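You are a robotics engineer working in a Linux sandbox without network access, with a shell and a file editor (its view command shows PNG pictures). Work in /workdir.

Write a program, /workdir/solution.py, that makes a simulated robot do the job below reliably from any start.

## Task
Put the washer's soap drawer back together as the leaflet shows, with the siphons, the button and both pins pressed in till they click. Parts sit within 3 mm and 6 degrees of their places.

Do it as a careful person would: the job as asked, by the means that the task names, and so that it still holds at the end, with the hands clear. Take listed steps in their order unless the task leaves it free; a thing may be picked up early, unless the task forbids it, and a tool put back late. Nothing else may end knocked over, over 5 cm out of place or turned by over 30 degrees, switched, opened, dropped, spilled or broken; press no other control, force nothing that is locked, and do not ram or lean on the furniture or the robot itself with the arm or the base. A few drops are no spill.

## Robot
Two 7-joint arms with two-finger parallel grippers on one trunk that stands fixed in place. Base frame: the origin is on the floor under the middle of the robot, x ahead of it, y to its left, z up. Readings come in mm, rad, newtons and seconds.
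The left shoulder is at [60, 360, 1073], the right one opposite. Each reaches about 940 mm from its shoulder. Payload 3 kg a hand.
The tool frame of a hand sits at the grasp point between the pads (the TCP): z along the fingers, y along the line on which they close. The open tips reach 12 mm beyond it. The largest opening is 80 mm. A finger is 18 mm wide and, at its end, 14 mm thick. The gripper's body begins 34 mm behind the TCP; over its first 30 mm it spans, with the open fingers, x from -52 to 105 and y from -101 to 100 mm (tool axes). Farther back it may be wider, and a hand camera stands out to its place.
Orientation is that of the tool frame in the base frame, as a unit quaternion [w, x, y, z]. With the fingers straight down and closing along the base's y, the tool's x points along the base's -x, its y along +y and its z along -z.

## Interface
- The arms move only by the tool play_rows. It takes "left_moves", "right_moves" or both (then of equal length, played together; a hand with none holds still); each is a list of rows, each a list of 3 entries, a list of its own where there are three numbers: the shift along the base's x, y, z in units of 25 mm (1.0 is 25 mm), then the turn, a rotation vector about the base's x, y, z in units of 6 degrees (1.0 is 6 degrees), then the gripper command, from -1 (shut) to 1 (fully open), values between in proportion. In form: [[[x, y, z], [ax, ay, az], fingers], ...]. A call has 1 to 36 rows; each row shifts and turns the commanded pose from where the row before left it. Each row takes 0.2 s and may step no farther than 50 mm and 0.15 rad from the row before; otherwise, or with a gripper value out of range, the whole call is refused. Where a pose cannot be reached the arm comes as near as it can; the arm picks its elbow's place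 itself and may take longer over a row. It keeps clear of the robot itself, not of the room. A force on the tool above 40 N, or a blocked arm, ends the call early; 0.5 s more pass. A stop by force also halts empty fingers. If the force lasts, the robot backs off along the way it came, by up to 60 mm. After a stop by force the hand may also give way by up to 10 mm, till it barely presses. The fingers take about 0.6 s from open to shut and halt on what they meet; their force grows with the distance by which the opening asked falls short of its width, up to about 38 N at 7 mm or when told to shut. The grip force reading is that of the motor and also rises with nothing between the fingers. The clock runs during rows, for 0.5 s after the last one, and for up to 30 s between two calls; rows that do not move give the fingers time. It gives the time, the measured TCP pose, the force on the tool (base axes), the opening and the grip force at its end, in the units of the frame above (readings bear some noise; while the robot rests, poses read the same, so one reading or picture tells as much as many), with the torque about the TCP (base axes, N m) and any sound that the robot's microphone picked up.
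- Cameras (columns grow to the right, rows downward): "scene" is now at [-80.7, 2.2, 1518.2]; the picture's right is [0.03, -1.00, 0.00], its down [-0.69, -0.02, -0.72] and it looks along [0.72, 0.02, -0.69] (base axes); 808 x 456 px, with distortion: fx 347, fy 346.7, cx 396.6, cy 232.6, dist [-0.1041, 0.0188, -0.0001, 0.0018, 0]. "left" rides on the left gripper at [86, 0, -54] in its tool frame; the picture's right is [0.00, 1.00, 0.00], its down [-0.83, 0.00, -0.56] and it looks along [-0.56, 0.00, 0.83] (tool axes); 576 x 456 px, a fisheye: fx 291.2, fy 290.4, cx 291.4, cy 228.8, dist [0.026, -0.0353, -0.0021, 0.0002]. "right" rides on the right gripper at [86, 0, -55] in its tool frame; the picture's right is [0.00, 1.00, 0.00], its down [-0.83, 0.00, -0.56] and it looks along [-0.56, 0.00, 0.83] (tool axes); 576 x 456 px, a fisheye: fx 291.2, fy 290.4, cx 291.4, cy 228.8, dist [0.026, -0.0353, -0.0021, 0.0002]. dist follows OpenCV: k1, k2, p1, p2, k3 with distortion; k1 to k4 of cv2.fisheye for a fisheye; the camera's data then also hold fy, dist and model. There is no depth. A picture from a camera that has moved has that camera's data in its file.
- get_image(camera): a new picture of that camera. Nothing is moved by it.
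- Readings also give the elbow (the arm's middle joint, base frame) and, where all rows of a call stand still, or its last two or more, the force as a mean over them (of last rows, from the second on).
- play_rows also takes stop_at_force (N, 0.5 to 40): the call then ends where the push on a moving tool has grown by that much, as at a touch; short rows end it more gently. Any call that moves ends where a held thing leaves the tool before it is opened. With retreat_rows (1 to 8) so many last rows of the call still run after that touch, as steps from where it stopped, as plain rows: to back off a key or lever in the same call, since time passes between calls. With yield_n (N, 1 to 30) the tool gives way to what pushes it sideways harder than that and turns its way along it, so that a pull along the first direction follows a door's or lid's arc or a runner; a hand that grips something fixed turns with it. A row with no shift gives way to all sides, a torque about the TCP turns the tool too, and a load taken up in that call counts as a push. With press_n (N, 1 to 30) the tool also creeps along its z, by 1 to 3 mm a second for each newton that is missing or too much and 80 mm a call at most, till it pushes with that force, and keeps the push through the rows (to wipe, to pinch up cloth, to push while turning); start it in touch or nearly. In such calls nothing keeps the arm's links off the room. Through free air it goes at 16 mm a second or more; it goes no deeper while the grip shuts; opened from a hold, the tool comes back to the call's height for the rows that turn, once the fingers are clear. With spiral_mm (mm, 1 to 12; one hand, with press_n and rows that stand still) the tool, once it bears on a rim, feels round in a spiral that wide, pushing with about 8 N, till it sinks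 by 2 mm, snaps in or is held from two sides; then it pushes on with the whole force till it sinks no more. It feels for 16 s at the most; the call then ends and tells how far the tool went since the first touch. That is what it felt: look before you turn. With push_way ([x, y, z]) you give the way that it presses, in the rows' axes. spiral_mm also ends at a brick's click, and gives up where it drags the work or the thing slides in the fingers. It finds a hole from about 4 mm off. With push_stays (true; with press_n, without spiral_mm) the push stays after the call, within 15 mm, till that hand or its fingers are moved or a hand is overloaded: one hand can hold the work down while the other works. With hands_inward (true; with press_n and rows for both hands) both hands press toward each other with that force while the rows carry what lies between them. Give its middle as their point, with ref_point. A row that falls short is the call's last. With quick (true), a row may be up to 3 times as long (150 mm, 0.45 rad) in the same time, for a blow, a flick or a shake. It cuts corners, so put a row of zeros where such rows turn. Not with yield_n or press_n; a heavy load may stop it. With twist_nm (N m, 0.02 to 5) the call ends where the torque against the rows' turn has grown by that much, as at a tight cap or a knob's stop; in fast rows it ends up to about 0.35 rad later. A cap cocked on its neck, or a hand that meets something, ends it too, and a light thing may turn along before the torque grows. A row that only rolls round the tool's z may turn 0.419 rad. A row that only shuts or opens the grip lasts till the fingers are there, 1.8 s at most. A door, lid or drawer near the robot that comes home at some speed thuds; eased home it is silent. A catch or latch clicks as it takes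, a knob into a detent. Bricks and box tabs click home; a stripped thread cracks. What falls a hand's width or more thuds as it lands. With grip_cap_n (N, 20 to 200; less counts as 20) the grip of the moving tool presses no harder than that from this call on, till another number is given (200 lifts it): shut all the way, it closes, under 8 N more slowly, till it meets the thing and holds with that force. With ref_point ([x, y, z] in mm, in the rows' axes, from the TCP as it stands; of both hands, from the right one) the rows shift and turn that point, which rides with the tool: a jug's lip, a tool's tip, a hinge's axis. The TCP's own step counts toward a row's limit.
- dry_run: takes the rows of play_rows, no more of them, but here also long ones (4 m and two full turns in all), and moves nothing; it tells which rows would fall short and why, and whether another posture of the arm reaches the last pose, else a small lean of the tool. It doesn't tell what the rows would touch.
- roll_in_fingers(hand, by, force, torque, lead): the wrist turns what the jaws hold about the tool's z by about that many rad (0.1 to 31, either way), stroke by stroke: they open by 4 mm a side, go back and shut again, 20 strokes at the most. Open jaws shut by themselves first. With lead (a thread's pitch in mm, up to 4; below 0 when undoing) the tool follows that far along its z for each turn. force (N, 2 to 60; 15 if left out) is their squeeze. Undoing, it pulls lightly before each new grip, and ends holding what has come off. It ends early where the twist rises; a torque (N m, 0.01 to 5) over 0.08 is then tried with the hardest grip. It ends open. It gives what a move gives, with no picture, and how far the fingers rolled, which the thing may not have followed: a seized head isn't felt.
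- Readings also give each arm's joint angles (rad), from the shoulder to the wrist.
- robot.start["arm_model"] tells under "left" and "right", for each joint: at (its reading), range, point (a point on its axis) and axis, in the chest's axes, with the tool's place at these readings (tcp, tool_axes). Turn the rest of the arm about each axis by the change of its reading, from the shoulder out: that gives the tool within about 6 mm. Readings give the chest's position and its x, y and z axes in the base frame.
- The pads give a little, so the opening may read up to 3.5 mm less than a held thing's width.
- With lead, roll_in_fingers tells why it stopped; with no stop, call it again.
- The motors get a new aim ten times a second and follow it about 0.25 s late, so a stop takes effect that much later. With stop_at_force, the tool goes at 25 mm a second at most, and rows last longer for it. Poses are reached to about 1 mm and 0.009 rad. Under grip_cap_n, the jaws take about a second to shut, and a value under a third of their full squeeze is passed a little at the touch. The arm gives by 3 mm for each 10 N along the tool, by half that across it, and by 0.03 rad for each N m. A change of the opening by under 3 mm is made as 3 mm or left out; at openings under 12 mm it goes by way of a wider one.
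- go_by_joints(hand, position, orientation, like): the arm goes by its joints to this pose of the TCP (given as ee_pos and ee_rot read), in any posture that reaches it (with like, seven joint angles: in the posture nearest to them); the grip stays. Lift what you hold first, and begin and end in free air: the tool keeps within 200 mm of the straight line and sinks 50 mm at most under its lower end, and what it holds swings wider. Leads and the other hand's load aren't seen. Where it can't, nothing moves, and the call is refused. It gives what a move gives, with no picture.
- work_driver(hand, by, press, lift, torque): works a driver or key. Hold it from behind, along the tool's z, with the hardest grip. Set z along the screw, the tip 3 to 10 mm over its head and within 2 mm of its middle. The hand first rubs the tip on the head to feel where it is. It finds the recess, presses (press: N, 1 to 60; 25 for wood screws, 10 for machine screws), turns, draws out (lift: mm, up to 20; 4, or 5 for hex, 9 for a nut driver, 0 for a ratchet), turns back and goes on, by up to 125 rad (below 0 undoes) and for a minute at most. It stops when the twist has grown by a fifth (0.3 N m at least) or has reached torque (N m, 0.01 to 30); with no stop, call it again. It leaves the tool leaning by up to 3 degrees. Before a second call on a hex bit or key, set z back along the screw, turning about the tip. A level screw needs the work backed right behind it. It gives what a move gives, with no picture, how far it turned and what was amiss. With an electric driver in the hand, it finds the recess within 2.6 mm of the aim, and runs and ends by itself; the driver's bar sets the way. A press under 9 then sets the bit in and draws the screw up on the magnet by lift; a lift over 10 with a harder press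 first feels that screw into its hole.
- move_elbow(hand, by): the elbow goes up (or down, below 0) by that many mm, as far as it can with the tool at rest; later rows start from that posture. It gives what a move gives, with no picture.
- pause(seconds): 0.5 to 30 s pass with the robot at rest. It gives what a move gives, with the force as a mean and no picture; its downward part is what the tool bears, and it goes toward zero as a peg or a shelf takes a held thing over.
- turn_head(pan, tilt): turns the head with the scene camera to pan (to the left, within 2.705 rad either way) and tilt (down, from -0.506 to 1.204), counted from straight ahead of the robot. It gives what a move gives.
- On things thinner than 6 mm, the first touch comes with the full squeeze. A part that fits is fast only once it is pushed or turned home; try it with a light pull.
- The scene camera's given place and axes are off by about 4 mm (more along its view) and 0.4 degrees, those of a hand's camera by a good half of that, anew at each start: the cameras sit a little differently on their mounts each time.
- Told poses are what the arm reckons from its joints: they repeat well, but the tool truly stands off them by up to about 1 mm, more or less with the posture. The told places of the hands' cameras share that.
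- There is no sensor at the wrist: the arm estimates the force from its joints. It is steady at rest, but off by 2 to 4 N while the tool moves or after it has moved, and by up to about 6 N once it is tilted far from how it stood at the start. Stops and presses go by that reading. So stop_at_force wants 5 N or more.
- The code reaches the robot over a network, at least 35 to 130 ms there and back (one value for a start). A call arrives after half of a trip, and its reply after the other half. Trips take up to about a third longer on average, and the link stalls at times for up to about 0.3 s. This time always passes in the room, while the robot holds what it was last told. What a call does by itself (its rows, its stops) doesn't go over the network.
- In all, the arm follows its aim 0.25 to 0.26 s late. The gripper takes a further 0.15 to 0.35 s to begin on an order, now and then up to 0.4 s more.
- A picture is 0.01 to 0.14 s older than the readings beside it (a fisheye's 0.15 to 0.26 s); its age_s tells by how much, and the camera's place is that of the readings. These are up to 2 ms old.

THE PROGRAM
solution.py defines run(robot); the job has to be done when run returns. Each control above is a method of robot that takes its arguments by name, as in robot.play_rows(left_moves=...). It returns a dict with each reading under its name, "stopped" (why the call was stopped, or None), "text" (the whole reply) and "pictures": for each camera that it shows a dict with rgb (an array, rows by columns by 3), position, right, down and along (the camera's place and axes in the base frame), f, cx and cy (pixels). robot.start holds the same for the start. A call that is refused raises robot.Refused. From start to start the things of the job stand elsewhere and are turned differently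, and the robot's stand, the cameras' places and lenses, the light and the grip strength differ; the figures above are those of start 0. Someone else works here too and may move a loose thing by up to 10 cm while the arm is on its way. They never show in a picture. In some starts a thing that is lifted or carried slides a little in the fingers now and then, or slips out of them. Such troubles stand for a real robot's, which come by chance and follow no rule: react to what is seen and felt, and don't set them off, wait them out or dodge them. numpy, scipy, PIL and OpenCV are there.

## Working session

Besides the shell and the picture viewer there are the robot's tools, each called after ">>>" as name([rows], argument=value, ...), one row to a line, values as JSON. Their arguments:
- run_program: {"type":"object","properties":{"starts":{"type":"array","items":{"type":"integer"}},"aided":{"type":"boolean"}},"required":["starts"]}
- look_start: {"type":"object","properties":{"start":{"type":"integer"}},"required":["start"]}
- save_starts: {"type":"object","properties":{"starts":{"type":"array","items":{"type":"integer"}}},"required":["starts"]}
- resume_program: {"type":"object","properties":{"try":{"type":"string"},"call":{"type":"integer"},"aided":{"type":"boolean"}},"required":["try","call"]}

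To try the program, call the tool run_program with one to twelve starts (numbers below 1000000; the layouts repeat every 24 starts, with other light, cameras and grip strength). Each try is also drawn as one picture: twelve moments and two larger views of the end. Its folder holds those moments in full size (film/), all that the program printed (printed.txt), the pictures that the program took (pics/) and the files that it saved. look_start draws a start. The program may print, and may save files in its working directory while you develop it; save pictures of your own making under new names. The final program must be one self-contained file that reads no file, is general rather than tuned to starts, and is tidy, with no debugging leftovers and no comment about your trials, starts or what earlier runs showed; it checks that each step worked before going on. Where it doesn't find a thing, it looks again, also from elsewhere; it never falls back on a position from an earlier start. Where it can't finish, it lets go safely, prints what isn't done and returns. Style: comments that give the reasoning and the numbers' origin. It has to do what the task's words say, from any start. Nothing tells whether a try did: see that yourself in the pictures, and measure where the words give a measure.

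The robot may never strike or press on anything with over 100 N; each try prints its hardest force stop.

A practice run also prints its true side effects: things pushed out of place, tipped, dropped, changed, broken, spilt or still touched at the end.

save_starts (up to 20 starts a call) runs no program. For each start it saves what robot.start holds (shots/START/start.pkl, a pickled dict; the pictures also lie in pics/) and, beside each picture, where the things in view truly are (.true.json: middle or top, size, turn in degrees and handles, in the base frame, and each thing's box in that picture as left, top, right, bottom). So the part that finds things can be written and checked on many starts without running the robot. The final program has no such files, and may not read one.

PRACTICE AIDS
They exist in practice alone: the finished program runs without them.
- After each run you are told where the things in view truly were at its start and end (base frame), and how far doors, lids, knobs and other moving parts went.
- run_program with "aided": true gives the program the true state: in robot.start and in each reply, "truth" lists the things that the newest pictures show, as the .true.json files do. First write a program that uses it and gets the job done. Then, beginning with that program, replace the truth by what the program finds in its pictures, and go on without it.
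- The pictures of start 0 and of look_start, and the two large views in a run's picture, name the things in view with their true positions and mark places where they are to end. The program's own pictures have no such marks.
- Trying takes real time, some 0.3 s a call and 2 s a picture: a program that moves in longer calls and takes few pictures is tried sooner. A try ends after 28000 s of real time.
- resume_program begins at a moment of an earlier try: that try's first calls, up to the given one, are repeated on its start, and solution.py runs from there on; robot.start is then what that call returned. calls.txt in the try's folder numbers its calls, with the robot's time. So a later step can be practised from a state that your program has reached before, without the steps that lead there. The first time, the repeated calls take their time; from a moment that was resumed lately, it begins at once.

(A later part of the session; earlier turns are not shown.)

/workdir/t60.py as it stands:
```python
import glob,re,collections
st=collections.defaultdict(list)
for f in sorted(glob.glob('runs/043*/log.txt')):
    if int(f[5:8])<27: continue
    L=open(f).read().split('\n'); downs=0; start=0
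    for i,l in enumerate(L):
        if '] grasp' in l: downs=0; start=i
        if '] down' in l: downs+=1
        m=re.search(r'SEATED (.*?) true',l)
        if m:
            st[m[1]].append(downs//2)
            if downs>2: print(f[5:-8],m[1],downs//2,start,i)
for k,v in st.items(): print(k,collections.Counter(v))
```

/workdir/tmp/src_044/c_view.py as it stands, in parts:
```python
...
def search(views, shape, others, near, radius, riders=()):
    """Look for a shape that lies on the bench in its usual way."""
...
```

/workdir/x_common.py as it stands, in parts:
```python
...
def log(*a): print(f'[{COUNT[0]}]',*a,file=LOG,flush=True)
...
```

>>> run_program(starts=[149,152,162,163,164,165,166,167,168,169,170,171])

```text
start 149: the program ran to its end; ended at 765 s after 425 calls; force stops 0; side effects: none; picture: runs/049_start149/film.png
truly, at the start (base frame, mm): soap drawer body middle [774.0, -3.0, 772.0], turned 4.0 degrees; strainer middle [761.0, 206.0, 778.0], turned -51.0 degrees; gel gate middle [793.0, 167.0, 779.0], turned -51.0 degrees; prewash divider middle [730.0, 245.0, 778.0], turned -51.0 degrees; softener cup middle [579.0, 252.0, 762.0], turned -82.0 degrees; bleach cup middle [688.0, 419.0, 762.0], turned 8.0 degrees; cup cover middle [557.0, 83.0, 749.0], turned 89.0 degrees; drawer front middle [564.0, -254.0, 775.0], turned -57.0 degrees; softener siphon middle [603.0, -467.0, 751.0], turned 44.0 degrees; bleach siphon middle [618.0, -353.0, 751.0], turned -2.0 degrees; release button middle [836.0, -194.0, 751.0], turned 134.0 degrees; locking pin middle [552.0, -119.0, 748.0], turned -108.0 degrees; locking pin middle [678.0, -149.0, 748.0], turned -153.0 degrees; draining block middle [761.0, 206.0, 751.0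], turned -51.0 degrees; pin holder middle [730.0, -350.0, 752.0], turned -90.0 degrees
truly, at the end (base frame, mm): soap drawer body middle [638.0, 45.0, 772.0], turned 169.0 degrees; strainer middle [737.0, 53.0, 776.0], turned -11.0 degrees; gel gate middle [671.0, 67.0, 777.0], turned -11.0 degrees; prewash divider middle [612.0, 78.0, 777.0], turned -12.0 degrees; softener cup middle [666.0, 0.0, 766.0], turned -11.0 degrees; bleach cup middle [598.0, 14.0, 766.0], turned 169.0 degrees; cup cover middle [632.0, 6.0, 804.0], turned 169.0 degrees; drawer front middle [523.0, 68.0, 775.0], turned 169.0 degrees; softener siphon middle [666.0, 0.0, 781.0], turned -172.0 degrees; bleach siphon middle [598.0, 14.0, 781.0], turned 168.0 degrees; release button middle [731.0, -13.0, 794.0], turned -88.0 degrees; locking pin middle [547.0, 106.0, 796.0], turned -82.0 degrees; locking pin middle [530.0, 24.0, 796.0], turned -111.0 degrees
All parts were fitted.

start 152: the program ran to its end; ended at 716 s after 401 calls; force stops 0; side effects: none; picture: runs/049_start152/film.png
truly, at the start (base frame, mm): soap drawer body middle [594.0, 128.0, 772.0], turned -174.0 degrees; strainer middle [724.0, 355.0, 778.0], turned -87.0 degrees; gel gate middle [726.0, 305.0, 779.0], turned -87.0 degrees; prewash divider middle [722.0, 405.0, 778.0], turned -87.0 degrees; softener cup middle [584.0, 319.0, 762.0], turned -64.0 degrees; bleach cup middle [491.0, 420.0, 762.0], turned -94.0 degrees; cup cover middle [812.0, 78.0, 749.0], turned -110.0 degrees; drawer front middle [852.0, -334.0, 775.0], turned 169.0 degrees; softener siphon middle [522.0, -12.0, 751.0], turned -85.0 degrees; bleach siphon middle [697.0, -71.0, 751.0], turned 162.0 degrees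; release button middle [498.0, -304.0, 751.0], turned -100.0 degrees; locking pin middle [639.0, -408.0, 748.0], turned -88.0 degrees; locking pin middle [618.0, -161.0, 748.0], turned 109.0 degrees; pin holder middle [680.0, -350.0, 752.0], turned -90.0 degrees; draining block middle [724.0, 355.0, 751.0], turned -87.0 degrees
truly, at the end (base frame, mm): soap drawer body middle [593.0, 126.0, 772.0], turned -173.0 degrees; strainer middle [685.0, 165.0, 776.0], turned -173.0 degrees; gel gate middle [618.0, 156.0, 777.0], turned -173.0 degrees; prewash divider middle [559.0, 149.0, 777.0], turned -173.0 degrees; softener cup middle [634.0, 92.0, 766.0], turned 7.0 degrees; bleach cup middle [565.0, 83.0, 766.0], turned 7.0 degrees; cup cover middle [599.0, 87.0, 804.0], turned 7.0 degrees; drawer front middle [477.0, 112.0, 775.0], turned -173.0 degrees; softener siphon middle [634.0, 92.0, 781.0], turned -173.0 degrees; bleach siphon middle [565.0, 83.0, 781.0], turned -172.0 degrees; release button middle [700.0, 100.0, 794.0], turned 97.0 degrees; locking pin middle [487.0, 155.0, 796.0], turned 92.0 degrees; locking pin middle [498.0, 71.0, 796.0], turned 106.0 degrees
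All parts were fitted.

start 162: the program ran to its end; ended at 881 s after 466 calls; force stops 0; side effects: none; picture: runs/049_start162/film.png
truly, at the start (base frame, mm): soap drawer body middle [730.0, -14.0, 772.0], turned -105.0 degrees; strainer middle [781.0, 293.0, 778.0], turned -114.0 degrees; gel gate middle [760.0, 248.0, 779.0], turned -114.0 degrees; prewash divider middle [802.0, 339.0, 778.0], turned -114.0 degrees; softener cup middle [508.0, 127.0, 762.0], turned -174.0 degrees; bleach cup middle [588.0, 268.0, 762.0], turned -120.0 degrees; cup cover middle [505.0, -132.0, 749.0], turned 157.0 degrees; drawer front middle [842.0, -308.0, 775.0], turned 94.0 degrees; softener siphon middle [509.0, -267.0, 751.0], turned -117.0 degrees; bleach siphon middle [654.0, -497.0, 751.0], turned 26.0 degrees; release button middle [652.0, -216.0, 751.0], turned -5.0 degrees; locking pin middle [727.0, -355.0, 748.0], turned -87.0 degrees; locking pin middle [673.0, -282.0, 748.0], turned -118.0 degrees; draining block middle [781.0, 293.0, 751.0], turned -114.0 degrees; pin holder middle [680.0, -400.0, 752.0], turned -90.0 degrees
truly, at the end (base frame, mm): soap drawer body middle [694.0, 17.0, 772.0], turned -116.0 degrees; strainer middle [710.0, 114.0, 776.0], turned 64.0 degrees; gel gate middle [681.0, 54.0, 777.0], turned 64.0 degrees; prewash divider middle [656.0, 0.0, 777.0], turned 64.0 degrees; softener cup middle [744.0, 33.0, 766.0], turned -116.0 degrees; bleach cup middle [714.0, -29.0, 766.0], turned -116.0 degrees; cup cover middle [729.0, 1.0, 804.0], turned -115.0 degrees; drawer front middle [643.0, -89.0, 775.0], turned -116.0 degrees; softener siphon middle [744.0, 33.0, 781.0], turned -116.0 degrees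; bleach siphon middle [714.0, -29.0, 781.0], turned 179.0 degrees; release button middle [773.0, 93.0, 794.0], turned 155.0 degrees; locking pin middle [612.0, -57.0, 796.0], turned 163.0 degrees; locking pin middle [688.0, -93.0, 796.0], turned 165.0 degrees; pin holder middle [680.0, -400.0, 752.0], turned -90.0 degrees
Setback: the bleach siphon slipped out of the fingers.
Setback: the front slipped out of the fingers.
All parts were fitted.

start 163: the program ran to its end; ended at 810 s after 437 calls; force stops 0; side effects: none; picture: runs/049_start163/film.png
truly, at the start (base frame, mm): soap drawer body middle [788.0, 115.0, 772.0], turned 106.0 degrees; strainer middle [724.0, 346.0, 778.0], turned -90.0 degrees; gel gate middle [724.0, 296.0, 779.0], turned -90.0 degrees; prewash divider middle [724.0, 396.0, 778.0], turned -90.0 degrees; softener cup middle [882.0, 344.0, 762.0], turned -37.0 degrees; bleach cup middle [591.0, 386.0, 762.0], turned -129.0 degrees; cup cover middle [610.0, 65.0, 749.0], turned -90.0 degrees; drawer front middle [637.0, -162.0, 775.0], turned 118.0 degrees; softener siphon middle [803.0, -120.0, 751.0], turned -156.0 degrees; bleach siphon middle [563.0, -263.0, 751.0], turned 24.0 degrees; release button middle [639.0, -382.0, 751.0], turned -109.0 degrees; locking pin middle [501.0, -141.0, 748.0], turned -169.0 degrees; locking pin middle [827.0, -189.0, 748.0], turned -36.0 degrees; pin holder middle [730.0, -300.0, 752.0], turned -90.0 degrees; draining block middle [724.0, 346.0, 751.0], turned -90.0 degrees
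truly, at the end (base frame, mm): soap drawer body middle [709.0, 124.0, 772.0], turned -89.0 degrees; strainer middle [680.0, 220.0, 776.0], turned 91.0 degrees; gel gate middle [681.0, 153.0, 777.0], turned 91.0 degrees; prewash divider middle [682.0, 93.0, 777.0], turned 91.0 degrees; softener cup middle [747.0, 160.0, 766.0], turned 91.0 degrees; bleach cup middle [748.0, 91.0, 766.0], turned -89.0 degrees; cup cover middle [749.0, 126.0, 804.0], turned 90.0 degrees; drawer front middle [711.0, 7.0, 775.0], turned -89.0 degrees; softener siphon middle [747.0, 160.0, 781.0], turned -93.0 degrees; bleach siphon middle [748.0, 91.0, 781.0], turned -99.0 degrees; release button middle [747.0, 227.0, 794.0], turned 179.0 degrees; locking pin middle [668.0, 23.0, 797.0], turned 172.0 degrees; locking pin middle [752.0, 23.0, 796.0], turned -170.0 degrees
Setback: the cover was not where it had been.
All parts were fitted.

start 164: the program ran to its end; ended at 1001 s after 487 calls; force stops 0; side effects: none; picture: runs/049_start164/film.png
truly, at the start (base frame, mm): soap drawer body middle [675.0, 107.0, 772.0], turned 81.0 degrees; strainer middle [667.0, 338.0, 778.0], turned -96.0 degrees; gel gate middle [662.0, 288.0, 779.0], turned -96.0 degrees; prewash divider middle [673.0, 387.0, 778.0], turned -96.0 degrees; softener cup middle [882.0, 318.0, 762.0], turned -54.0 degrees; bleach cup middle [629.0, 498.0, 762.0], turned 130.0 degrees; cup cover middle [491.0, 315.0, 749.0], turned 69.0 degrees; drawer front middle [592.0, -145.0, 775.0], turned -45.0 degrees; softener siphon middle [669.0, -377.0, 751.0], turned 41.0 degrees; bleach siphon middle [541.0, 17.0, 751.0], turned -72.0 degrees; release button middle [779.0, -119.0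, 751.0], turned 72.0 degrees; locking pin middle [841.0, -338.0, 748.0], turned 3.0 degrees; locking pin middle [553.0, -326.0, 748.0], turned -179.0 degrees; pin holder middle [680.0, -300.0, 752.0], turned -90.0 degrees; draining block middle [667.0, 338.0, 751.0], turned -96.0 degrees
truly, at the end (base frame, mm): soap drawer body middle [676.0, 110.0, 772.0], turned 81.0 degrees; strainer middle [689.0, 11.0, 776.0], turned 81.0 degrees; gel gate middle [700.0, 77.0, 777.0], turned 81.0 degrees; prewash divider middle [709.0, 137.0, 777.0], turned 81.0 degrees; softener cup middle [632.0, 80.0, 766.0], turned 81.0 degrees; bleach cup middle [642.0, 148.0, 766.0], turned -99.0 degrees; cup cover middle [637.0, 114.0, 804.0], turned 81.0 degrees; drawer front middle [695.0, 225.0, 775.0], turned 81.0 degrees; softener siphon middle [632.0, 80.0, 781.0], turned -79.0 degrees; bleach siphon middle [642.0, 148.0, 781.0], turned -108.0 degrees; release button middle [622.0, 14.0, 794.0], turned 174.0 degrees; locking pin middle [512.0, 175.0, 756.0], turned -5.0 degrees; locking pin middle [553.0, -326.0, 748.0], turned -179.0 degrees; draining block middle [667.0, 338.0, 751.0], turned -96.0 degrees
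Setback: the body was not where it had been.
Setback: the body was not where it had been.
Setback: the body was not where it had been.
Setback: the body was not where it had been.
Setback: the body was not where it had been.
Setback: the body was not where it had been.
Setback: the body was not where it had been.
Setback: the body was not where it had been.
Setback: the body was not where it had been.
Setback: the body was not where it had been.
Setback: the body was not where it had been.
Stopped: the first pin could not be fitted.
Not fitted: first pin, second pin.

start 165: the program ran to its end; ended at 822 s after 430 calls; force stops 0; side effects: none; picture: runs/049_start165/film.png
truly, at the start (base frame, mm): soap drawer body middle [619.0, -55.0, 772.0], turned -70.0 degrees; strainer middle [671.0, 201.0, 778.0], turned -86.0 degrees; gel gate middle [675.0, 151.0, 779.0], turned -86.0 degrees; prewash divider middle [668.0, 251.0, 778.0], turned -86.0 degrees; softener cup middle [483.0, 158.0, 762.0], turned -154.0 degrees; bleach cup middle [491.0, 326.0, 762.0], turned 144.0 degrees; cup cover middle [463.0, -44.0, 749.0], turned -90.0 degrees; drawer front middle [782.0, -90.0, 775.0], turned 172.0 degrees; softener siphon middle [692.0, -472.0, 751.0], turned 41.0 degrees; bleach siphon middle [548.0, -267.0, 751.0], turned -94.0 degrees; release button middle [776.0, -454.0, 751.0], turned 0.0 degrees; locking pin middle [496.0, -366.0, 748.0], turned -114.0 degrees; locking pin middle [718.0, -225.0, 748.0], turned -122.0 degrees; draining block middle [671.0, 201.0, 751.0], turned -86.0 degrees; pin holder middle [680.0, -400.0, 752.0], turned -90.0 degrees; leaflet middle [971.0, 98.0, 873.0], turned -81.0 degrees
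truly, at the end (base frame, mm): soap drawer body middle [617.0, -36.0, 772.0], turned -101.0 degrees; strainer middle [607.0, 63.0, 776.0], turned -101.0 degrees; gel gate middle [595.0, -3.0, 777.0], turned -101.0 degrees; prewash divider middle [584.0, -62.0, 777.0], turned -101.0 degrees; softener cup middle [661.0, -8.0, 766.0], turned 80.0 degrees; bleach cup middle [649.0, -75.0, 766.0], turned -101.0 degrees; cup cover middle [656.0, -41.0, 804.0], turned -101.0 degrees; drawer front middle [595.0, -151.0, 775.0], turned -101.0 degrees; softener siphon middle [661.0, -8.0, 781.0], turned -92.0 degrees; bleach siphon middle [649.0, -75.0, 781.0], turned -99.0 degrees; release button middle [674.0, 57.0, 794.0], turned 177.0 degrees; locking pin middle [557.0, -128.0, 796.0], turned 160.0 degrees; locking pin middle [640.0, -144.0, 796.0], turned -178.0 degrees; pin holder middle [680.0, -400.0, 752.0], turned -90.0 degrees
All parts were fitted.

start 166: the program ran to its end; ended at 818 s after 436 calls; force stops 0; side effects: none; picture: runs/049_start166/film.png
truly, at the start (base frame, mm): soap drawer body middle [616.0, 128.0, 772.0], turned -86.0 degrees; strainer middle [631.0, 369.0, 778.0], turned -79.0 degrees; gel gate middle [641.0, 320.0, 779.0], turned -79.0 degrees; prewash divider middle [621.0, 418.0, 778.0], turned -79.0 degrees; softener cup middle [461.0, 504.0, 762.0], turned 49.0 degrees; bleach cup middle [804.0, 431.0, 762.0], turned -147.0 degrees; cup cover middle [446.0, 241.0, 749.0], turned -125.0 degrees; drawer front middle [440.0, 59.0, 775.0], turned -51.0 degrees; softener siphon middle [434.0, -43.0, 751.0], turned 169.0 degrees; bleach siphon middle [509.0, -319.0, 751.0], turned -38.0 degrees; release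 button middle [527.0, -63.0, 751.0], turned 174.0 degrees; locking pin middle [738.0, 5.0, 748.0], turned -73.0 degrees; locking pin middle [740.0, -296.0, 748.0], turned 148.0 degrees; draining block middle [631.0, 369.0, 751.0], turned -79.0 degrees; pin holder middle [630.0, -250.0, 752.0], turned -90.0 degrees
truly, at the end (base frame, mm): soap drawer body middle [555.0, 179.0, 772.0], turned 153.0 degrees; strainer middle [653.0, 161.0, 776.0], turned -27.0 degrees; gel gate middle [593.0, 191.0, 777.0], turned 153.0 degrees; prewash divider middle [539.0, 217.0, 777.0], turned -27.0 degrees; softener cup middle [569.0, 127.0, 766.0], turned -27.0 degrees; bleach cup middle [508.0, 159.0, 766.0], turned 153.0 degrees; cup cover middle [539.0, 143.0, 804.0], turned -27.0 degrees; drawer front middle [450.0, 231.0, 775.0], turned 153.0 degrees; softener siphon middle [569.0, 127.0, 781.0], turned -177.0 degrees; bleach siphon middle [508.0, 159.0, 781.0], turned 154.0 degrees; release button middle [629.0, 98.0, 794.0], turned 83.0 degrees; locking pin middle [483.0, 262.0, 796.0], turned -110.0 degrees; locking pin middle [445.0, 187.0, 796.0], turned 55.0 degrees; draining block middle [631.0, 369.0, 751.0], turned -79.0 degrees
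Setback: the softener siphon was not where it had been.
Setback: the front was not where it had been.
All parts were fitted.

start 167: the program ran to its end; ended at 928 s after 507 calls; force stops 0; side effects: none; picture: runs/049_start167/film.png
truly, at the start (base frame, mm): soap drawer body middle [706.0, -24.0, 772.0], turned -83.0 degrees; strainer middle [663.0, 295.0, 778.0], turned -67.0 degrees; gel gate middle [683.0, 249.0, 779.0], turned -67.0 degrees; prewash divider middle [644.0, 341.0, 778.0], turned -67.0 degrees; softener cup middle [849.0, 228.0, 762.0], turned -20.0 degrees; bleach cup middle [544.0, 36.0, 762.0], turned 14.0 degrees; cup cover middle [508.0, -107.0, 749.0], turned 82.0 degrees; drawer front middle [625.0, -295.0, 775.0], turned 124.0 degrees; softener siphon middle [773.0, -197.0, 751.0], turned 64.0 degrees; bleach siphon middle [407.0, -131.0, 750.0], turned -152.0 degrees; release button middle [859.0, -409.0, 751.0], turned 106.0 degrees; locking pin middle [815.0, -421.0, 748.0], turned -14.0 degrees; locking pin middle [489.0, -248.0, 748.0], turned -149.0 degrees; draining block middle [663.0, 295.0, 751.0], turned -67.0 degrees; pin holder middle [680.0, -400.0, 752.0], turned -90.0 degrees
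truly, at the end (base frame, mm): soap drawer body middle [678.0, 36.0, 772.0], turned -95.0 degrees; strainer middle [659.0, 134.0, 776.0], turned -95.0 degrees; gel gate middle [653.0, 67.0, 777.0], turned -95.0 degrees; prewash divider middle [647.0, 7.0, 777.0], turned -95.0 degrees; softener cup middle [719.0, 69.0, 766.0], turned 86.0 degrees; bleach cup middle [714.0, 1.0, 766.0], turned -94.0 degrees; cup cover middle [717.0, 35.0, 804.0], turned -95.0 degrees; drawer front middle [669.0, -80.0, 775.0], turned -95.0 degrees; softener siphon middle [719.0, 69.0, 781.0], turned -85.0 degrees; bleach siphon middle [714.0, 1.0, 781.0], turned 84.0 degrees; release button middle [725.0, 135.0, 794.0], turned 163.0 degrees; locking pin middle [711.0, -68.0, 796.0], turned -89.0 degrees; locking pin middle [627.0, -61.0, 796.0], turned -173.0 degrees; pin holder middle [680.0, -400.0, 752.0], turned -90.0 degrees
Setback: the front slipped out of the fingers.
Setback: the front slipped out of the fingers.
Setback: the first pin was not where it had been.
All parts were fitted.

start 168: the program ran to its end; ended at 781 s after 413 calls; force stops 0; side effects: none; picture: runs/049_start168/film.png
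truly, at the start (base frame, mm): soap drawer body middle [764.0, 7.0, 772.0], turned -104.0 degrees; strainer middle [787.0, 323.0, 778.0], turned -89.0 degrees; gel gate middle [788.0, 273.0, 779.0], turned -89.0 degrees; prewash divider middle [786.0, 373.0, 778.0], turned -89.0 degrees; softener cup middle [787.0, 454.0, 762.0], turned 60.0 degrees; bleach cup middle [669.0, 226.0, 762.0], turned -1.0 degrees; cup cover middle [620.0, -65.0, 749.0], turned -87.0 degrees; drawer front middle [907.0, -243.0, 775.0], turned 77.0 degrees; softener siphon middle [641.0, -345.0, 751.0], turned -39.0 degrees; bleach siphon middle [737.0, -461.0, 751.0], turned 81.0 degrees; release button middle [692.0, -260.0, 751.0], turned 82.0 degrees; locking pin middle [701.0, -205.0, 748.0], turned 153.0 degrees; locking pin middle [625.0, -263.0, 748.0], turned 101.0 degrees; draining block middle [787.0, 323.0, 751.0], turned -89.0 degrees
truly, at the end (base frame, mm): soap drawer body middle [690.0, 28.0, 772.0], turned -89.0 degrees; strainer middle [661.0, 124.0, 776.0], turned 90.0 degrees; gel gate middle [662.0, 57.0, 777.0], turned 91.0 degrees; prewash divider middle [662.0, -3.0, 777.0], turned 91.0 degrees; softener cup middle [729.0, 64.0, 766.0], turned 90.0 degrees; bleach cup middle [729.0, -4.0, 766.0], turned -90.0 degrees; cup cover middle [729.0, 31.0, 804.0], turned 90.0 degrees; drawer front middle [691.0, -88.0, 775.0], turned -89.0 degrees; softener siphon middle [729.0, 64.0, 781.0], turned -79.0 degrees; bleach siphon middle [729.0, -4.0, 781.0], turned -91.0 degrees; release button middle [728.0, 131.0, 794.0], turned -179.0 degrees; locking pin middle [649.0, -74.0, 796.0], turned 173.0 degrees; locking pin middle [733.0, -73.0, 796.0], turned -169.0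 degrees
All parts were fitted.

start 169: the program ran to its end; ended at 954 s after 494 calls; force stops 0; side effects: none; picture: runs/049_start169/film.png
truly, at the start (base frame, mm): soap drawer body middle [759.0, 49.0, 772.0], turned -68.0 degrees; strainer middle [858.0, 300.0, 778.0], turned -91.0 degrees; gel gate middle [858.0, 250.0, 779.0], turned -91.0 degrees; prewash divider middle [859.0, 350.0, 778.0], turned -91.0 degrees; softener cup middle [681.0, 255.0, 762.0], turned 111.0 degrees; bleach cup middle [586.0, 440.0, 762.0], turned -25.0 degrees; cup cover middle [572.0, 81.0, 749.0], turned 106.0 degrees; drawer front middle [616.0, -176.0, 775.0], turned 130.0 degrees; softener siphon middle [580.0, -339.0, 751.0], turned 80.0 degrees; bleach siphon middle [781.0, -185.0, 751.0], turned -82.0 degrees; release button middle [844.0, -140.0, 751.0], turned 119.0 degrees; locking pin middle [899.0, -117.0, 748.0], turned -68.0 degrees; locking pin middle [605.0, -274.0, 748.0], turned 89.0 degrees; pin holder middle [780.0, -350.0, 752.0], turned -90.0 degrees
truly, at the end (base frame, mm): soap drawer body middle [689.0, 71.0, 772.0], turned -144.0 degrees; strainer middle [750.0, 149.0, 776.0], turned 36.0 degrees; gel gate middle [696.0, 109.0, 777.0], turned 36.0 degrees; prewash divider middle [647.0, 74.0, 777.0], turned 35.0 degrees; softener cup middle [740.0, 59.0, 766.0], turned -144.0 degrees; bleach cup middle [685.0, 20.0, 766.0], turned 36.0 degrees; cup cover middle [713.0, 40.0, 804.0], turned -144.0 degrees; drawer front middle [594.0, 2.0, 775.0], turned -144.0 degrees; softener siphon middle [740.0, 59.0, 781.0], turned -153.0 degrees; bleach siphon middle [685.0, 20.0, 781.0], turned -145.0 degrees; release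 button middle [795.0, 99.0, 794.0], turned 115.0 degrees; locking pin middle [582.0, 45.0, 796.0], turned 136.0 degrees; locking pin middle [631.0, -23.0, 796.0], turned 112.0 degrees
Setback: the strainer does not go into its place.
All parts were fitted.

start 170: the program ran to its end; ended at 760 s after 414 calls; force stops 0; side effects: none; picture: runs/049_start170/film.png
truly, at the start (base frame, mm): soap drawer body middle [721.0, 29.0, 772.0], turned 83.0 degrees; strainer middle [628.0, 300.0, 778.0], turned -88.0 degrees; gel gate middle [629.0, 250.0, 779.0], turned -88.0 degrees; prewash divider middle [626.0, 349.0, 778.0], turned -88.0 degrees; softener cup middle [530.0, 431.0, 762.0], turned -171.0 degrees; bleach cup middle [418.0, 239.0, 762.0], turned -157.0 degrees; cup cover middle [431.0, -117.0, 749.0], turned 62.0 degrees; drawer front middle [779.0, -198.0, 775.0], turned 178.0 degrees; softener siphon middle [510.0, -379.0, 751.0], turned 65.0 degrees; bleach siphon middle [595.0, -274.0, 751.0], turned 55.0 degrees; release button middle [438.0, -300.0, 751.0], turned -146.0 degrees; locking pin middle [655.0, -163.0, 748.0], turned -75.0 degrees; locking pin middle [541.0, -157.0, 748.0], turned -132.0 degrees; draining block middle [628.0, 300.0, 751.0], turned -88.0 degrees; pin holder middle [630.0, -350.0, 752.0], turned -90.0 degrees; leaflet middle [926.0, 76.0, 873.0], turned -91.0 degrees
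truly, at the end (base frame, mm): soap drawer body middle [649.0, 53.0, 772.0], turned 158.0 degrees; strainer middle [748.0, 43.0, 776.0], turned 158.0 degrees; gel gate middle [686.0, 67.0, 777.0], turned -22.0 degrees; prewash divider middle [630.0, 89.0, 777.0], turned 158.0 degrees; softener cup middle [667.0, 3.0, 766.0], turned -22.0 degrees; bleach cup middle [603.0, 28.0, 766.0], turned 158.0 degrees; cup cover middle [635.0, 16.0, 804.0], turned 158.0 degrees; drawer front middle [540.0, 96.0, 775.0], turned 158.0 degrees; softener siphon middle [667.0, 3.0, 781.0], turned 156.0 degrees; bleach siphon middle [603.0, 28.0, 781.0], turned 150.0 degrees; release button middle [730.0, -21.0, 794.0], turned -113.0 degrees; locking pin middle [570.0, 129.0, 796.0], turned -123.0 degrees; locking pin middle [539.0, 51.0, 796.0], turned -122.0 degrees; pin holder middle [630.0, -350.0, 752.0], turned -90.0 degrees; draining block middle [628.0, 299.0, 751.0], turned -88.0 degrees
All parts were fitted.

start 171: the program ran to its end; ended at 765 s after 416 calls; force stops 0; side effects: none; picture: runs/049_start171/film.png
truly, at the start (base frame, mm): soap drawer body middle [660.0, 189.0, 772.0], turned 82.0 degrees; strainer middle [638.0, 425.0, 778.0], turned -91.0 degrees; gel gate middle [637.0, 375.0, 779.0], turned -91.0 degrees; prewash divider middle [639.0, 475.0, 778.0], turned -91.0 degrees; softener cup middle [547.0, 591.0, 762.0], turned 140.0 degrees; bleach cup middle [502.0, 344.0, 762.0], turned 4.0 degrees; cup cover middle [498.0, 196.0, 749.0], turned -78.0 degrees; drawer front middle [789.0, -24.0, 775.0], turned 178.0 degrees; softener siphon middle [506.0, -5.0, 751.0], turned 84.0 degrees; bleach siphon middle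 [621.0, 10.0, 751.0], turned -72.0 degrees; release button middle [685.0, -315.0, 751.0], turned -24.0 degrees; locking pin middle [736.0, -175.0, 748.0], turned -104.0 degrees; locking pin middle [683.0, -43.0, 748.0], turned -95.0 degrees; pin holder middle [680.0, -250.0, 752.0], turned -90.0 degrees; leaflet middle [955.0, 50.0, 873.0], turned -92.0 degrees; draining block middle [638.0, 425.0, 751.0], turned -91.0 degrees
truly, at the end (base frame, mm): soap drawer body middle [693.0, 231.0, 772.0], turned -172.0 degrees; strainer middle [785.0, 272.0, 776.0], turned -172.0 degrees; gel gate middle [718.0, 263.0, 777.0], turned -172.0 degrees; prewash divider middle [659.0, 254.0, 777.0], turned -172.0 degrees; softener cup middle [735.0, 197.0, 766.0], turned -172.0 degrees; bleach cup middle [666.0, 187.0, 766.0], turned -172.0 degrees; cup cover middle [700.0, 192.0, 804.0], turned 8.0 degrees; drawer front middle [578.0, 215.0, 775.0], turned -172.0 degrees; softener siphon middle [735.0, 197.0, 781.0], turned -163.0 degrees; bleach siphon middle [666.0, 187.0, 781.0], turned -170.0 degrees; release button middle [800.0, 206.0, 794.0], turned -69.0 degrees; locking pin middle [587.0, 259.0, 796.0], turned -72.0 degrees; locking pin middle [599.0, 176.0, 796.0], turned 87.0 degrees; draining block middle [638.0, 425.0, 751.0], turned -91.0 degrees
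All parts were fitted.
```

```bash
cd /workdir; sed -n '/checkpoint front/,$p' runs/049_start164/log.txt | sed 's/  */ /g' | cut -c1-170 | head -48; cat sv.py
```

```text
[308] == checkpoint front
[310] locate front v058 0.95 0.97/279 [-0.5 1.1 0. 0. 0. 0.1]
[315] grasp front 7.5 8
[318] locate body v059 0.82 0.82/365 [ 1.5 -0.9 0.8 0. 0. -0.4]
[318] load front v060 0.95/287 [-0.6 -0.1 0.4 -0.2 0.6 -0.1] 7.5
[320] locate body v061 0.85 0.85/366 [ 0.3 0.3 0.3 0. 0. -0.1]
[320] load front v062 0.94/286 [-0.5 -0.1 0.4 -0.1 0.5 -0. ] 7.5
[323] down [ 0.2 -0.2 52. 0.2 -0.1 0.1] F [-0.9 1. -1. ] 7.5
[326] down [ 0.4 -0.1 -0.1 -0. 0.2 0.1] F [-0.8 -0.3 1.3] 7.5
[330] SEATED front true []
[330] == checkpoint first pin
[331] unwind right 0 [-2.5 0.9 2.2 2.6 -0.7 1.3 0.1]
[335] locate first pin v063 0.81 0.83/58 [-0. -1.5 0.7 -0.3 -0. -0. ]
[340] grasp first pin 5.1 6.0
[342] travel right 783 1.8 0.4 [-0.6 1. 1. 2.3 -0.2 0.1 -1.2]
[343] load first pin v064 0.60/5 [ 2. -0. 0.7 0. 0.2 -0. ] 5.1
[346] meet [-0.3 0.7 0.3 -0.1 -0.3 0.1]
[347] grasp first pin 14.1 16.0
[350] tilt first pin v065 0.80/46 [ 0.2 0.3 0.7 -0. 1. -0. ]
[352] travel right 880 0.9 0.3 [-2.5 0.9 2.2 2.6 -0.7 1.3 0.1]
[354] locate body v066 0.58 0.58/519 [ 0.1 1.2 -1.3 0. 0. -0.6]
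[354] TROUBLE the body was not where it had been
[361] travel left 930 0.4 0.1 [ 1.1 0.7 -0.8 1.7 0.6 1. 1.1]
[362] AGAIN body v067 0.61 [675.9 109.4 767.1] tilt 0 in body [ 4. 0.4 27.1] true []
[364] locate body v071 0.60 0.60/512 [-0.6 0.8 -0. 0. 0. -0.3]
[364] load first pin v072 0.82/38 [-0. -0. 0.7 0. 0. 0. ] 14.1
[366] locate body v073 0.56 0.56/455 [-0.6 0.1 -1.2 0. 0. -0.1]
[366] TROUBLE the body was not where it had been
[373] travel left 930 0.8 0.1 [ 1.1 0.7 -0.9 1.7 0.6 1. 1.1]
[374] AGAIN body v074 0.60 [676.3 109.2 766.9] tilt 0 in body [ 4. -1.3 26.9] true []
[376] locate body v078 0.57 0.57/509 [-0.1 1.4 0.1 0. 0. -0.3]
[376] load first pin v079 0.87/38 [-0. 0. 0.4 -0. -0. 0. ] 14.1
[378] locate body v080 0.59 0.59/469 [-1. -0.5 -0. 0. 0. -0.4]
[378] TROUBLE the body was not where it had been
[385] travel left 929 0.7 0.4 [ 1.2 0.7 -0.9 1.7 0.7 1.1 1. ]
[386] AGAIN body v081 0.54 [675.9 109.7 766.9] tilt 0 in body [ 4.1 -0.8 26.9] true []
[388] locate body v085 0.58 0.59/520 [-0.9 0.9 -0.4 0. 0. -0.5]
[388] load first pin v086 0.79/39 [ 0. -0. 0.4 -0. -0. -0. ] 14.1
[390] locate body v087 0.57 0.57/465 [-0.1 -0.8 -0.1 0. 0. -0.2]
[390] TROUBLE the body was not where it had been
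[395] travel left 930 0.6 0.1 [ 1. 0.6 -0.7 1.7 0.5 1. -0.4]
[397] travel left 930 0.6 0.1 [ 1.2 0.8 -1. 1.7 0.7 1.1 1. ]
[398] AGAIN body v088 0.54 [675.9 109.6 766.7] tilt 0 in body [ 4.3 -0.9 26.7] true []
[400] locate body v092 0.57 0.58/520 [-0.4 0.8 0.3 0. 0. -0.2]
[400] load first pin v093 0.84/38 [ 0. -0. 0.4 -0. 0. -0. ] 14.1
[402] locate body v094 0.59 0.60/461 [-1.3 -0.6 -0.5 0. 0. -0.3]
[402] TROUBLE the body was not where it had been
[407] travel left 930 1.3 0.2 [ 1.1 0.7 -0.8 1.7 0.5 1. -0.5]
from dev import *
# sv.py run scale cols n1 n2 ... : draw kept views
def kept(run,n):
    f=glob.glob(f'/workdir/runs/{run}*/v{int(n):03d}_*.pkl')[0]; p,tool,mount,op,white,items,others=pickle.load(open(f,'rb')); p['rgb']=cv2.imdecode(p['rgb'],1)
    v=View(p,tool,mount,op,white); v.label=os.path.basename(f)[:-4]; return v,items,others
if __name__=='__main__':
    ims=[]
    for n in sys.argv[4:]:
        run,n=n.split(':') if ':' in n else (sys.argv[1],n)
        v,items,others=kept(run,n.rstrip('rc')); ims.append(draw(v,[] if n[-1]=='r' else [(SHAPES[a],b) for a,b,c in items],float(sys.argv[2]),others,label=v.label,crop=n[-1]=='c'))
    tile(ims,int(sys.argv[3]),'tmp/a.png')
```

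```bash
cd /workdir; sed -n '/checkpoint strainer/,/SEATED strainer/p' runs/049_start169/log.txt | sed 's/  */ /g' | grep -v ">>" | cut -c1-130; sed -i 's/043\*/049*/' t60.py; python t60.py
```

```text
[90] == checkpoint strainer
[91] travel left 861 2.6 0.2 [ 0.3 1.1 -0.4 0.9 0.4 1.1 1.5]
[92] locate strainer v015 0.89 0.89/88 [ 0.9 0.9 -0.7 -0.1 -0.4 -0.3]
[97] grasp strainer 25.2 26.0
[100] locate body v016 0.99 0.99/142 [-0.6 -0.1 -0.7 0. 0. -0. ]
[100] load strainer v017 0.59/150 [-0.3 0. 0.2 -1.2 0.6 0. ] 25.2
[100] load strainer v018 0.82/148 [-0.3 0.2 2.2 -1.3 -0.7 -0. ] 25.2
[102] locate body v019 0.98 0.98/182 [ 0.2 0.2 -0.7 0. 0. 0. ]
[102] load strainer v020 0.93/150 [ 0.5 0. -0.3 -0.6 -0.1 0.1] 25.2
[104] down [ 0.8 -1.6 54.6 -0.2 0.2 -0. ] F [ 0.4 -0.4 -0.4] 25.2
[106] down [ 0.6 -1.3 45.2 -0.3 0. -0. ] F [-0.8 1.3 0.5] 25.2
[108] locate body v021 0.98 0.98/181 [-0.8 0.3 -0.7 0. 0. -0.2]
[108] load strainer v022 0.92/149 [ 0.6 -0. -0.1 -0.2 -2.1 0.2] 25.2
[110] down [ 3.2 -1.6 54.2 -0.2 0. -0.2] F [-0.8 -1.3 0.3] 25.2
[112] down [ 2.8 -0.3 46. -0.5 -0.1 -0.2] F [-0.6 -1.2 0.8] 25.2
[114] locate body v023 0.97 0.97/188 [-0.3 0.6 -0.8 0. 0. -0.3]
[114] load strainer v024 0.95/149 [ 0.7 0. -0.2 -0.1 -2.5 0.1] 25.2
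[116] down [ 3. -1.8 54.1 -0. -0.1 -0.1] F [0.1 0. 1.8] 25.2
[118] down [ 4.2 -0.2 46.6 -0.3 0.2 0. ] F [-1.5 0.3 -0.6] 25.2
[120] locate body v025 0.97 0.97/185 [-0. 0.1 -0.6 0. 0. 0.1]
[120] load strainer v026 0.92/148 [ 0.7 0. -0.2 0.1 -2.6 0.1] 25.2
[122] down [ 3.1 -1.5 53.8 -0.1 0.1 0.1] F [-0.3 -1.1 2.3] 25.2
[124] down [ 3.2 -0.2 46.4 0.2 -0.3 0.1] F [ 0.2 -0.5 0.2] 25.2
[125] TROUBLE the strainer does not go into its place
[127] locate body v027 0.99 0.99/155 [-0.1 -0.1 -0.6 0. 0. -0. ]
[127] load strainer v028 0.91/149 [-0.1 0. -2.3 0.1 -0.9 0.1] 25.2
[129] locate body v029 0.96 0.96/189 [-0. 0.2 -0.7 0. 0. 0. ]
[129] load strainer v030 0.93/147 [ 0.8 0. 2. 0.1 -1.9 0. ] 25.2
[131] down [ 3.6 -1.1 53.2 -0.1 0.3 0.2] F [-1.2 0.2 -0.3] 25.2
[133] down [ 2.7 -0.8 45. -0.4 0.2 0.1] F [-0.6 0.1 0.2] 25.2
[135] locate body v031 0.97 0.97/198 [-1.2 0.6 -0.8 0. 0. -0.3]
[135] load strainer v032 0.93/149 [ 0.7 0. 2.2 0.1 -3.3 0. ] 25.2
[137] down [ 4.6 -0.7 54. 0.2 -0.1 -0. ] F [-0.1 0.1 -0.1] 25.2
[139] down [ 5. 0.1 46.3 0.2 -0.1 -0. ] F [-1.8 -0.5 0.6] 25.2
[141] locate body v033 0.96 0.96/188 [ 0.2 -0.3 -0.5 0. 0. -0. ]
[141] load strainer v034 0.95/146 [ 0.3 -0. -0.2 0. -0.2 0. ] 25.2
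[143] down [ 4.5 -1.4 54.1 -0.2 0.2 -0. ] F [-0.6 0.2 -0.7] 25.2
[146] down [ 0.1 0.3 2.3 -0.3 0.1 0.1] F [-1.7 0.7 3.9] 25.2
[150] SEATED strainer true []
049_start152 bleach siphon 3 63 88
049_start168 button 2 127 151
049_start169 strainer 7 33 74
049_start169 bleach cup 2 77 92
049_start170 bleach siphon 3 75 101
049_start170 button 2 139 160
divider Counter({1: 12})
gate Counter({1: 12})
strainer Counter({1: 11, 7: 1})
bleach cup Counter({1: 11, 2: 1})
softener cup Counter({1: 12})
bleach siphon Counter({1: 10, 3: 2})
softener siphon Counter({1: 12})
cover Counter({1: 12})
button Counter({1: 10, 2: 2})
front Counter({1: 12})
first pin Counter({1: 11})
second pin Counter({1: 11})
```

```bash
cd /workdir; python sv.py 049_start164 1.1 2 66 73r 049_start169:24 049_start169:34
```

```text
(no output)
```

View /workdir/tmp/a.png

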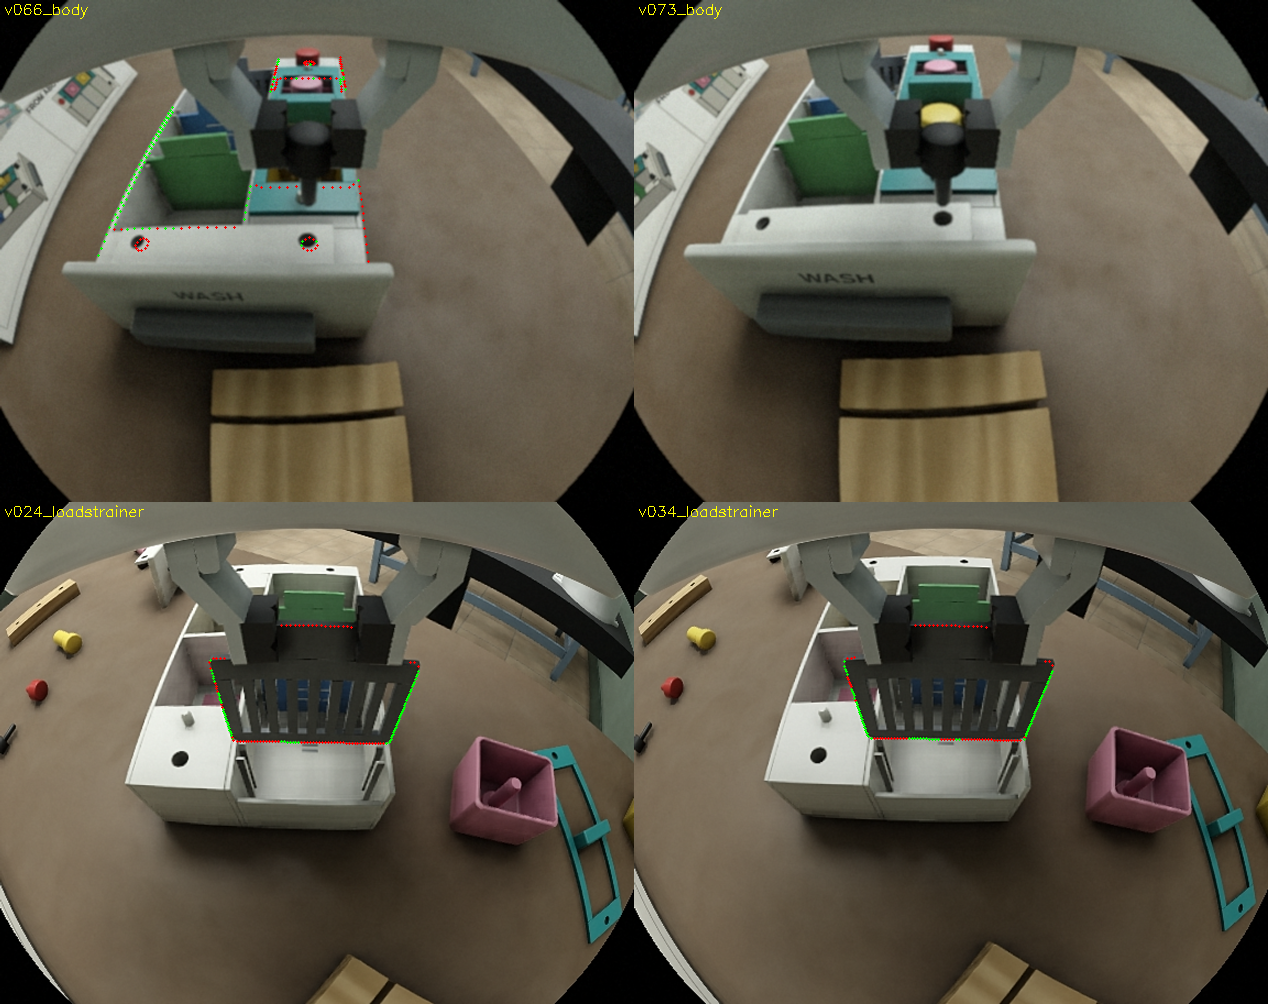

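```bash
cd /workdir; cat > t73.py <<'E'
import glob,re,numpy as np,collections
np.set_printoptions(precision=2,suppress=True,linewidth=200)
by=collections.defaultdict(list); rej=[]; stops=collections.defaultdict(list)
for f in sorted(glob.glob('runs/0*/log.txt')):
    n=int(f[5:8])
    if n<27 or n in(29,31,38,40,41,42): continue
    L=open(f).read().split('\n'); cp=''; d=0
    for i,l in enumerate(L):
        if m:=re.search('checkpoint (.*)',l): cp=m[1]; d=0
        if m:=re.search(r'locate (.*?) v\d+ (\S+) (\S+)/(\d+)',l):
            r=float(m[3])
            if 'was not where' in L[i+1] and m[1] in L[i+1]:
                nx=next((k for k in L[i+1:i+12] if 'AGAIN' in k),'')
                if m[1]=='body' and f[5:-8]!='049_start164': rej.append((f[5:-8],cp,r,re.sub(r'\s+',' ',nx)[-48:-8]))
                elif m[1]!='body' and r>.3: rej.append((f[5:-8],m[1],r))
            elif m[1]=='body': by[cp].append(r)
            else: by['*'+m[1]].append(r)
        if '] down' in l:
            d+=1
            if d%2==0:
                z=float(re.findall(r'\[([^\]]*)\]',l)[1].split()[2])
                if z>7: stops[cp].append(round(z))
for k,v in by.items(): print(k,len(v),np.percentile(v,[0,1,5,50]))
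for r in rej: print(r)
for k,v in stops.items(): print(k,sorted(collections.Counter(v).items()))
E
python t73.py
```

```text
*cover 133 [0.58 0.63 0.69 0.88]
body 149 [0.83 0.85 0.9  0.97]
*divider 95 [0.93 0.94 0.96 0.99]
divider 187 [0.87 0.88 0.91 0.96]
*gate 94 [0.79 0.85 0.97 1.  ]
gate 185 [0.91 0.93 0.94 0.96]
*strainer 93 [0.65 0.7  0.78 0.96]
strainer 214 [0.9  0.92 0.95 0.97]
*bleach cup 100 [0.82 0.85 0.87 0.96]
bleach cup 189 [0.83 0.88 0.9  0.96]
*softener cup 136 [0.65 0.66 0.72 0.88]
softener cup 184 [0.86 0.86 0.88 0.94]
*bleach siphon 165 [0.81 0.82 0.9  0.96]
bleach siphon 193 [0.91 0.92 0.94 0.97]
*softener siphon 176 [0.45 0.78 0.9  0.97]
softener siphon 188 [0.8  0.83 0.85 0.89]
cover 182 [0.78 0.79 0.83 0.92]
*button 190 [0.64 0.67 0.73 0.92]
button 190 [0.69 0.71 0.77 0.83]
*front 136 [0.66 0.8  0.84 0.94]
front 226 [0.74 0.75 0.77 0.83]
*first pin 127 [0.46 0.62 0.69 0.86]
first pin 197 [0.57 0.58 0.6  0.83]
*second pin 142 [0.61 0.61 0.68 0.85]
second pin 187 [0.62 0.63 0.65 0.81]
('027_start53', 'strainer', 0.54)
('027_start53', 'strainer', 0.52)
('027_start53', 'strainer', 0.5)
('027_start53', 'strainer', 0.53)
('027_start53', 'strainer', 0.52)
('027_start53', 'strainer', 0.51)
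('027_start53', 'strainer', 0.52)
('027_start53', 'strainer', 0.53)
('027_start53', 'strainer', 0.52)
('027_start53', 'strainer', 0.52)
('027_start53', 'strainer', 0.51)
('027_start53', 'strainer', 0.53)
('028_start54', 'second pin', 0.55)
('028_start59', 'second pin', 0.52)
('030_start68', 'first pin', 0.58, '.9 766.2] tilt 0 in body [ 4.6 0.1 26.2]')
('030_start85', 'body', 0.05, '766.6] tilt 0 in body [-38.8 -42.2 26.6]')
('032_start79', 'body', 0.2, '9 766.5] tilt 0 in body [20.2 83.2 26.5]')
('032_start82', 'body', 0.05, '766.5] tilt 0 in body [ 49.2 -28.6 26.5]')
('032_start88', 'body', 0.06, '6 767.4] tilt 0 in body [ 50. -43. 27.4]')
('033_start105', 'second pin', 0.58)
('043_start145', 'cover', 0.33)
front [(44, 3), (47, 2), (48, 1), (49, 9), (50, 23), (51, 2), (53, 1), (55, 1), (56, 1)]
second pin [(8, 1), (9, 3), (10, 3), (11, 4), (12, 3), (14, 1), (19, 2), (20, 3)]
softener siphon [(16, 1), (29, 1), (30, 1), (31, 1), (33, 1)]
first pin [(8, 1), (9, 5), (10, 3), (11, 1), (14, 1), (15, 1), (19, 2), (20, 4), (21, 1)]
bleach siphon [(30, 2), (31, 1), (32, 7)]
button [(15, 1), (17, 1), (18, 2)]
strainer [(45, 2), (46, 3), (47, 1), (49, 1)]
bleach cup [(50, 2), (51, 1)]
```

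```bash
cd /workdir; for s in 152 170; do sed -n '/checkpoint bleach siphon/,/SEATED bleach siphon/p' runs/049_start$s/log.txt | sed 's/  */ /g' | grep -E "grasp|tilt|load|down|meet|way" | cut -c1-120; done; cat > t74.py <<'E'
import glob,re,numpy as np,collections
out=collections.defaultdict(list)
for f in sorted(glob.glob('runs/0*/log.txt')):
    n=int(f[5:8])
    if n<27 or n in(29,31,38,40,41,42): continue
    tilt=None;d=0
    for l in open(f):
        if m:=re.search(r'tilt (.*?) v\d+ (\S+)/(\d+) \[(.*)\]',l): tilt=(float(m[2]),*map(float,m[4].split())); d=0
        if '] down' in l: d+=1
        if (m:=re.search(r'SEATED (.*?) true',l)) and tilt:
            out[m[1].split()[-1]].append((d//2,*tilt)); tilt=None
for k,v in out.items():
    v=np.array(v); print(k,len(v),'attempts',np.bincount(v[:,0].astype(int)),'pitch sd',v[v[:,0]==1,6].std().round(1),'corrected',(np.abs(v[:,6])>2).sum())
    print('  retried (n, share, x, pitch):',v[v[:,0]>1][:,[0,1,2,6]].tolist())
E
python t74.py
```

```text
[132] grasp bleach siphon 16.8 18.0
[135] load bleach siphon v027 0.94/68 [ 0.5 0.1 2.5 -0. 8.3 -0.2] 16.8
[138] meet [ 0. 0.1 -1.4 0.1 0.1 -0.1]
[139] grasp bleach siphon 21.8 23.0
[142] tilt bleach siphon v028 0.72/100 [-0. -0.6 0.3 -0. -0.1 -0. ]
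[146] load bleach siphon v030 0.19/91 [-0. 0. 1.8 -0. -0. -0. ] 21.8
[148] load bleach siphon v032 0.21/91 [-0. 0. 2.1 0. 0. -0. ] 21.8
[150] down [-0.1 -0.2 32.6 0.2 -0.1 0.1] F [1.3 0.5 2.3] 21.8
[151] down [-0.3 -0.5 32.4 0.2 0. 0.1] F [ 0.5 -0.3 -0.6] 21.6
[153] load bleach siphon v034 0.23/91 [-0. 0. 1.7 -0. -0. -0. ] 21.6
[155] down [ 0.1 -0. 32.5 -0.4 -0.1 0.2] F [ 1.8 -0.2 -1.4] 21.6
[156] down [-1.8 -1.3 31.8 -0.4 -0.1 0.2] F [1.7 0. 0.5] 21.3
[158] load bleach siphon v036 0.31/91 [-0. -0. 1.4 0. 0. 0. ] 21.3
[160] down [ 0.4 -0.7 31.7 0.2 0. 0.1] F [0.7 1.9 0.2] 21.3
[163] down [-0. -0.9 2.8 0.2 0. 0.2] F [ 0.8 -0.8 4.2] 21.3
[151] grasp bleach siphon 53.6 54.0
[166] grasp bleach siphon 16.9 18.0
[169] load bleach siphon v032 0.68/73 [-0.2 0. 0.7 -0. 1. 0.1] 16.9
[169] load bleach siphon v033 0.92/61 [-0.5 0.1 2.8 0. 8.5 -0.2] 16.9
[172] meet [-0. 0. -0.6 -0.3 0. 0. ]
[173] grasp bleach siphon 22.0 23.0
[176] tilt bleach siphon v034 0.70/96 [-0.3 -0.2 -0.7 0. -0.5 0. ]
[180] load bleach siphon v036 0.20/97 [-0. -0. 1.4 0. 0. -0. ] 22.0
[182] load bleach siphon v038 0.21/96 [-0. -0. 2.1 0. 0. -0. ] 22.0
[184] down [-0.4 -0.1 32.6 0.2 0.1 -0. ] F [-1.5 0.1 2.7] 21.6
[185] down [-0.8 -0.5 32.5 0.2 0.1 -0. ] F [-1.2 -1. 1.9] 21.6
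[187] load bleach siphon v040 0.19/96 [-0. 0. 2. 0. 0. -0.] 21.6
[189] down [ 0.2 -0.4 32.6 0.3 0.1 -0.1] F [0.3 2.1 3. ] 21.6
[190] down [-0. -0.5 32.2 0.2 -0.1 0.2] F [-0.1 -0.9 4.2] 21.2
[192] load bleach siphon v042 0.36/95 [ 0. 0. 1.9 -0. 0. 0. ] 21.2
[194] down [-0.3 -0.3 32.3 -0.3 -0. -0. ] F [-0.9 0.3 2. ] 21.2
[197] down [-1. -0.6 3.6 -0.3 -0. -0. ] F [-0.9 -0.3 6.9] 21.2
siphon 182 attempts [  0 172   6   4] pitch sd 0.5 corrected 0
  retried (n, share, x, pitch): [[2.0, 0.76, -0.1, 0.2], [2.0, 0.88, -0.4, -0.7], [3.0, 0.86, -1.0, -0.3], [3.0, 0.79, 1.1, -0.8], [2.0, 0.82, 2.1, -1.1], [2.0, 0.87, 0.4, -0.2], [2.0, 0.81, 0.5, -0.0], [2.0, 0.93, -1.2, -0.1], [3.0, 0.72, -0.0, -0.1], [3.0, 0.7, -0.3, -0.5]]
button 90 attempts [ 0 87  2  1] pitch sd 0.4 corrected 0
  retried (n, share, x, pitch): [[3.0, 0.86, -1.5, -0.7], [2.0, 0.9, -0.8, 0.2], [2.0, 0.74, 1.2, -0.5]]
pin 174 attempts [  0 160  12   2] pitch sd 0.9 corrected 8
  retried (n, share, x, pitch): [[2.0, 0.79, 0.1, -0.4], [2.0, 0.74, 0.3, -0.6], [2.0, 0.71, -0.5, 0.5], [2.0, 0.7, -1.4, 0.0], [3.0, 0.65, -0.7, 0.5], [2.0, 0.65, -0.2, -0.2], [2.0, 0.64, -0.1, -0.1], [2.0, 0.75, -0.4, 0.3], [2.0, 0.88, -0.9, -0.3], [3.0, 0.64, -0.6, -0.2], [2.0, 0.52, -0.9, -0.2], [2.0, 0.59, -0.4, -0.1], [2.0, 0.68, -0.6, 0.8], [2.0, 0.72, -1.3, 0.3]]
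```

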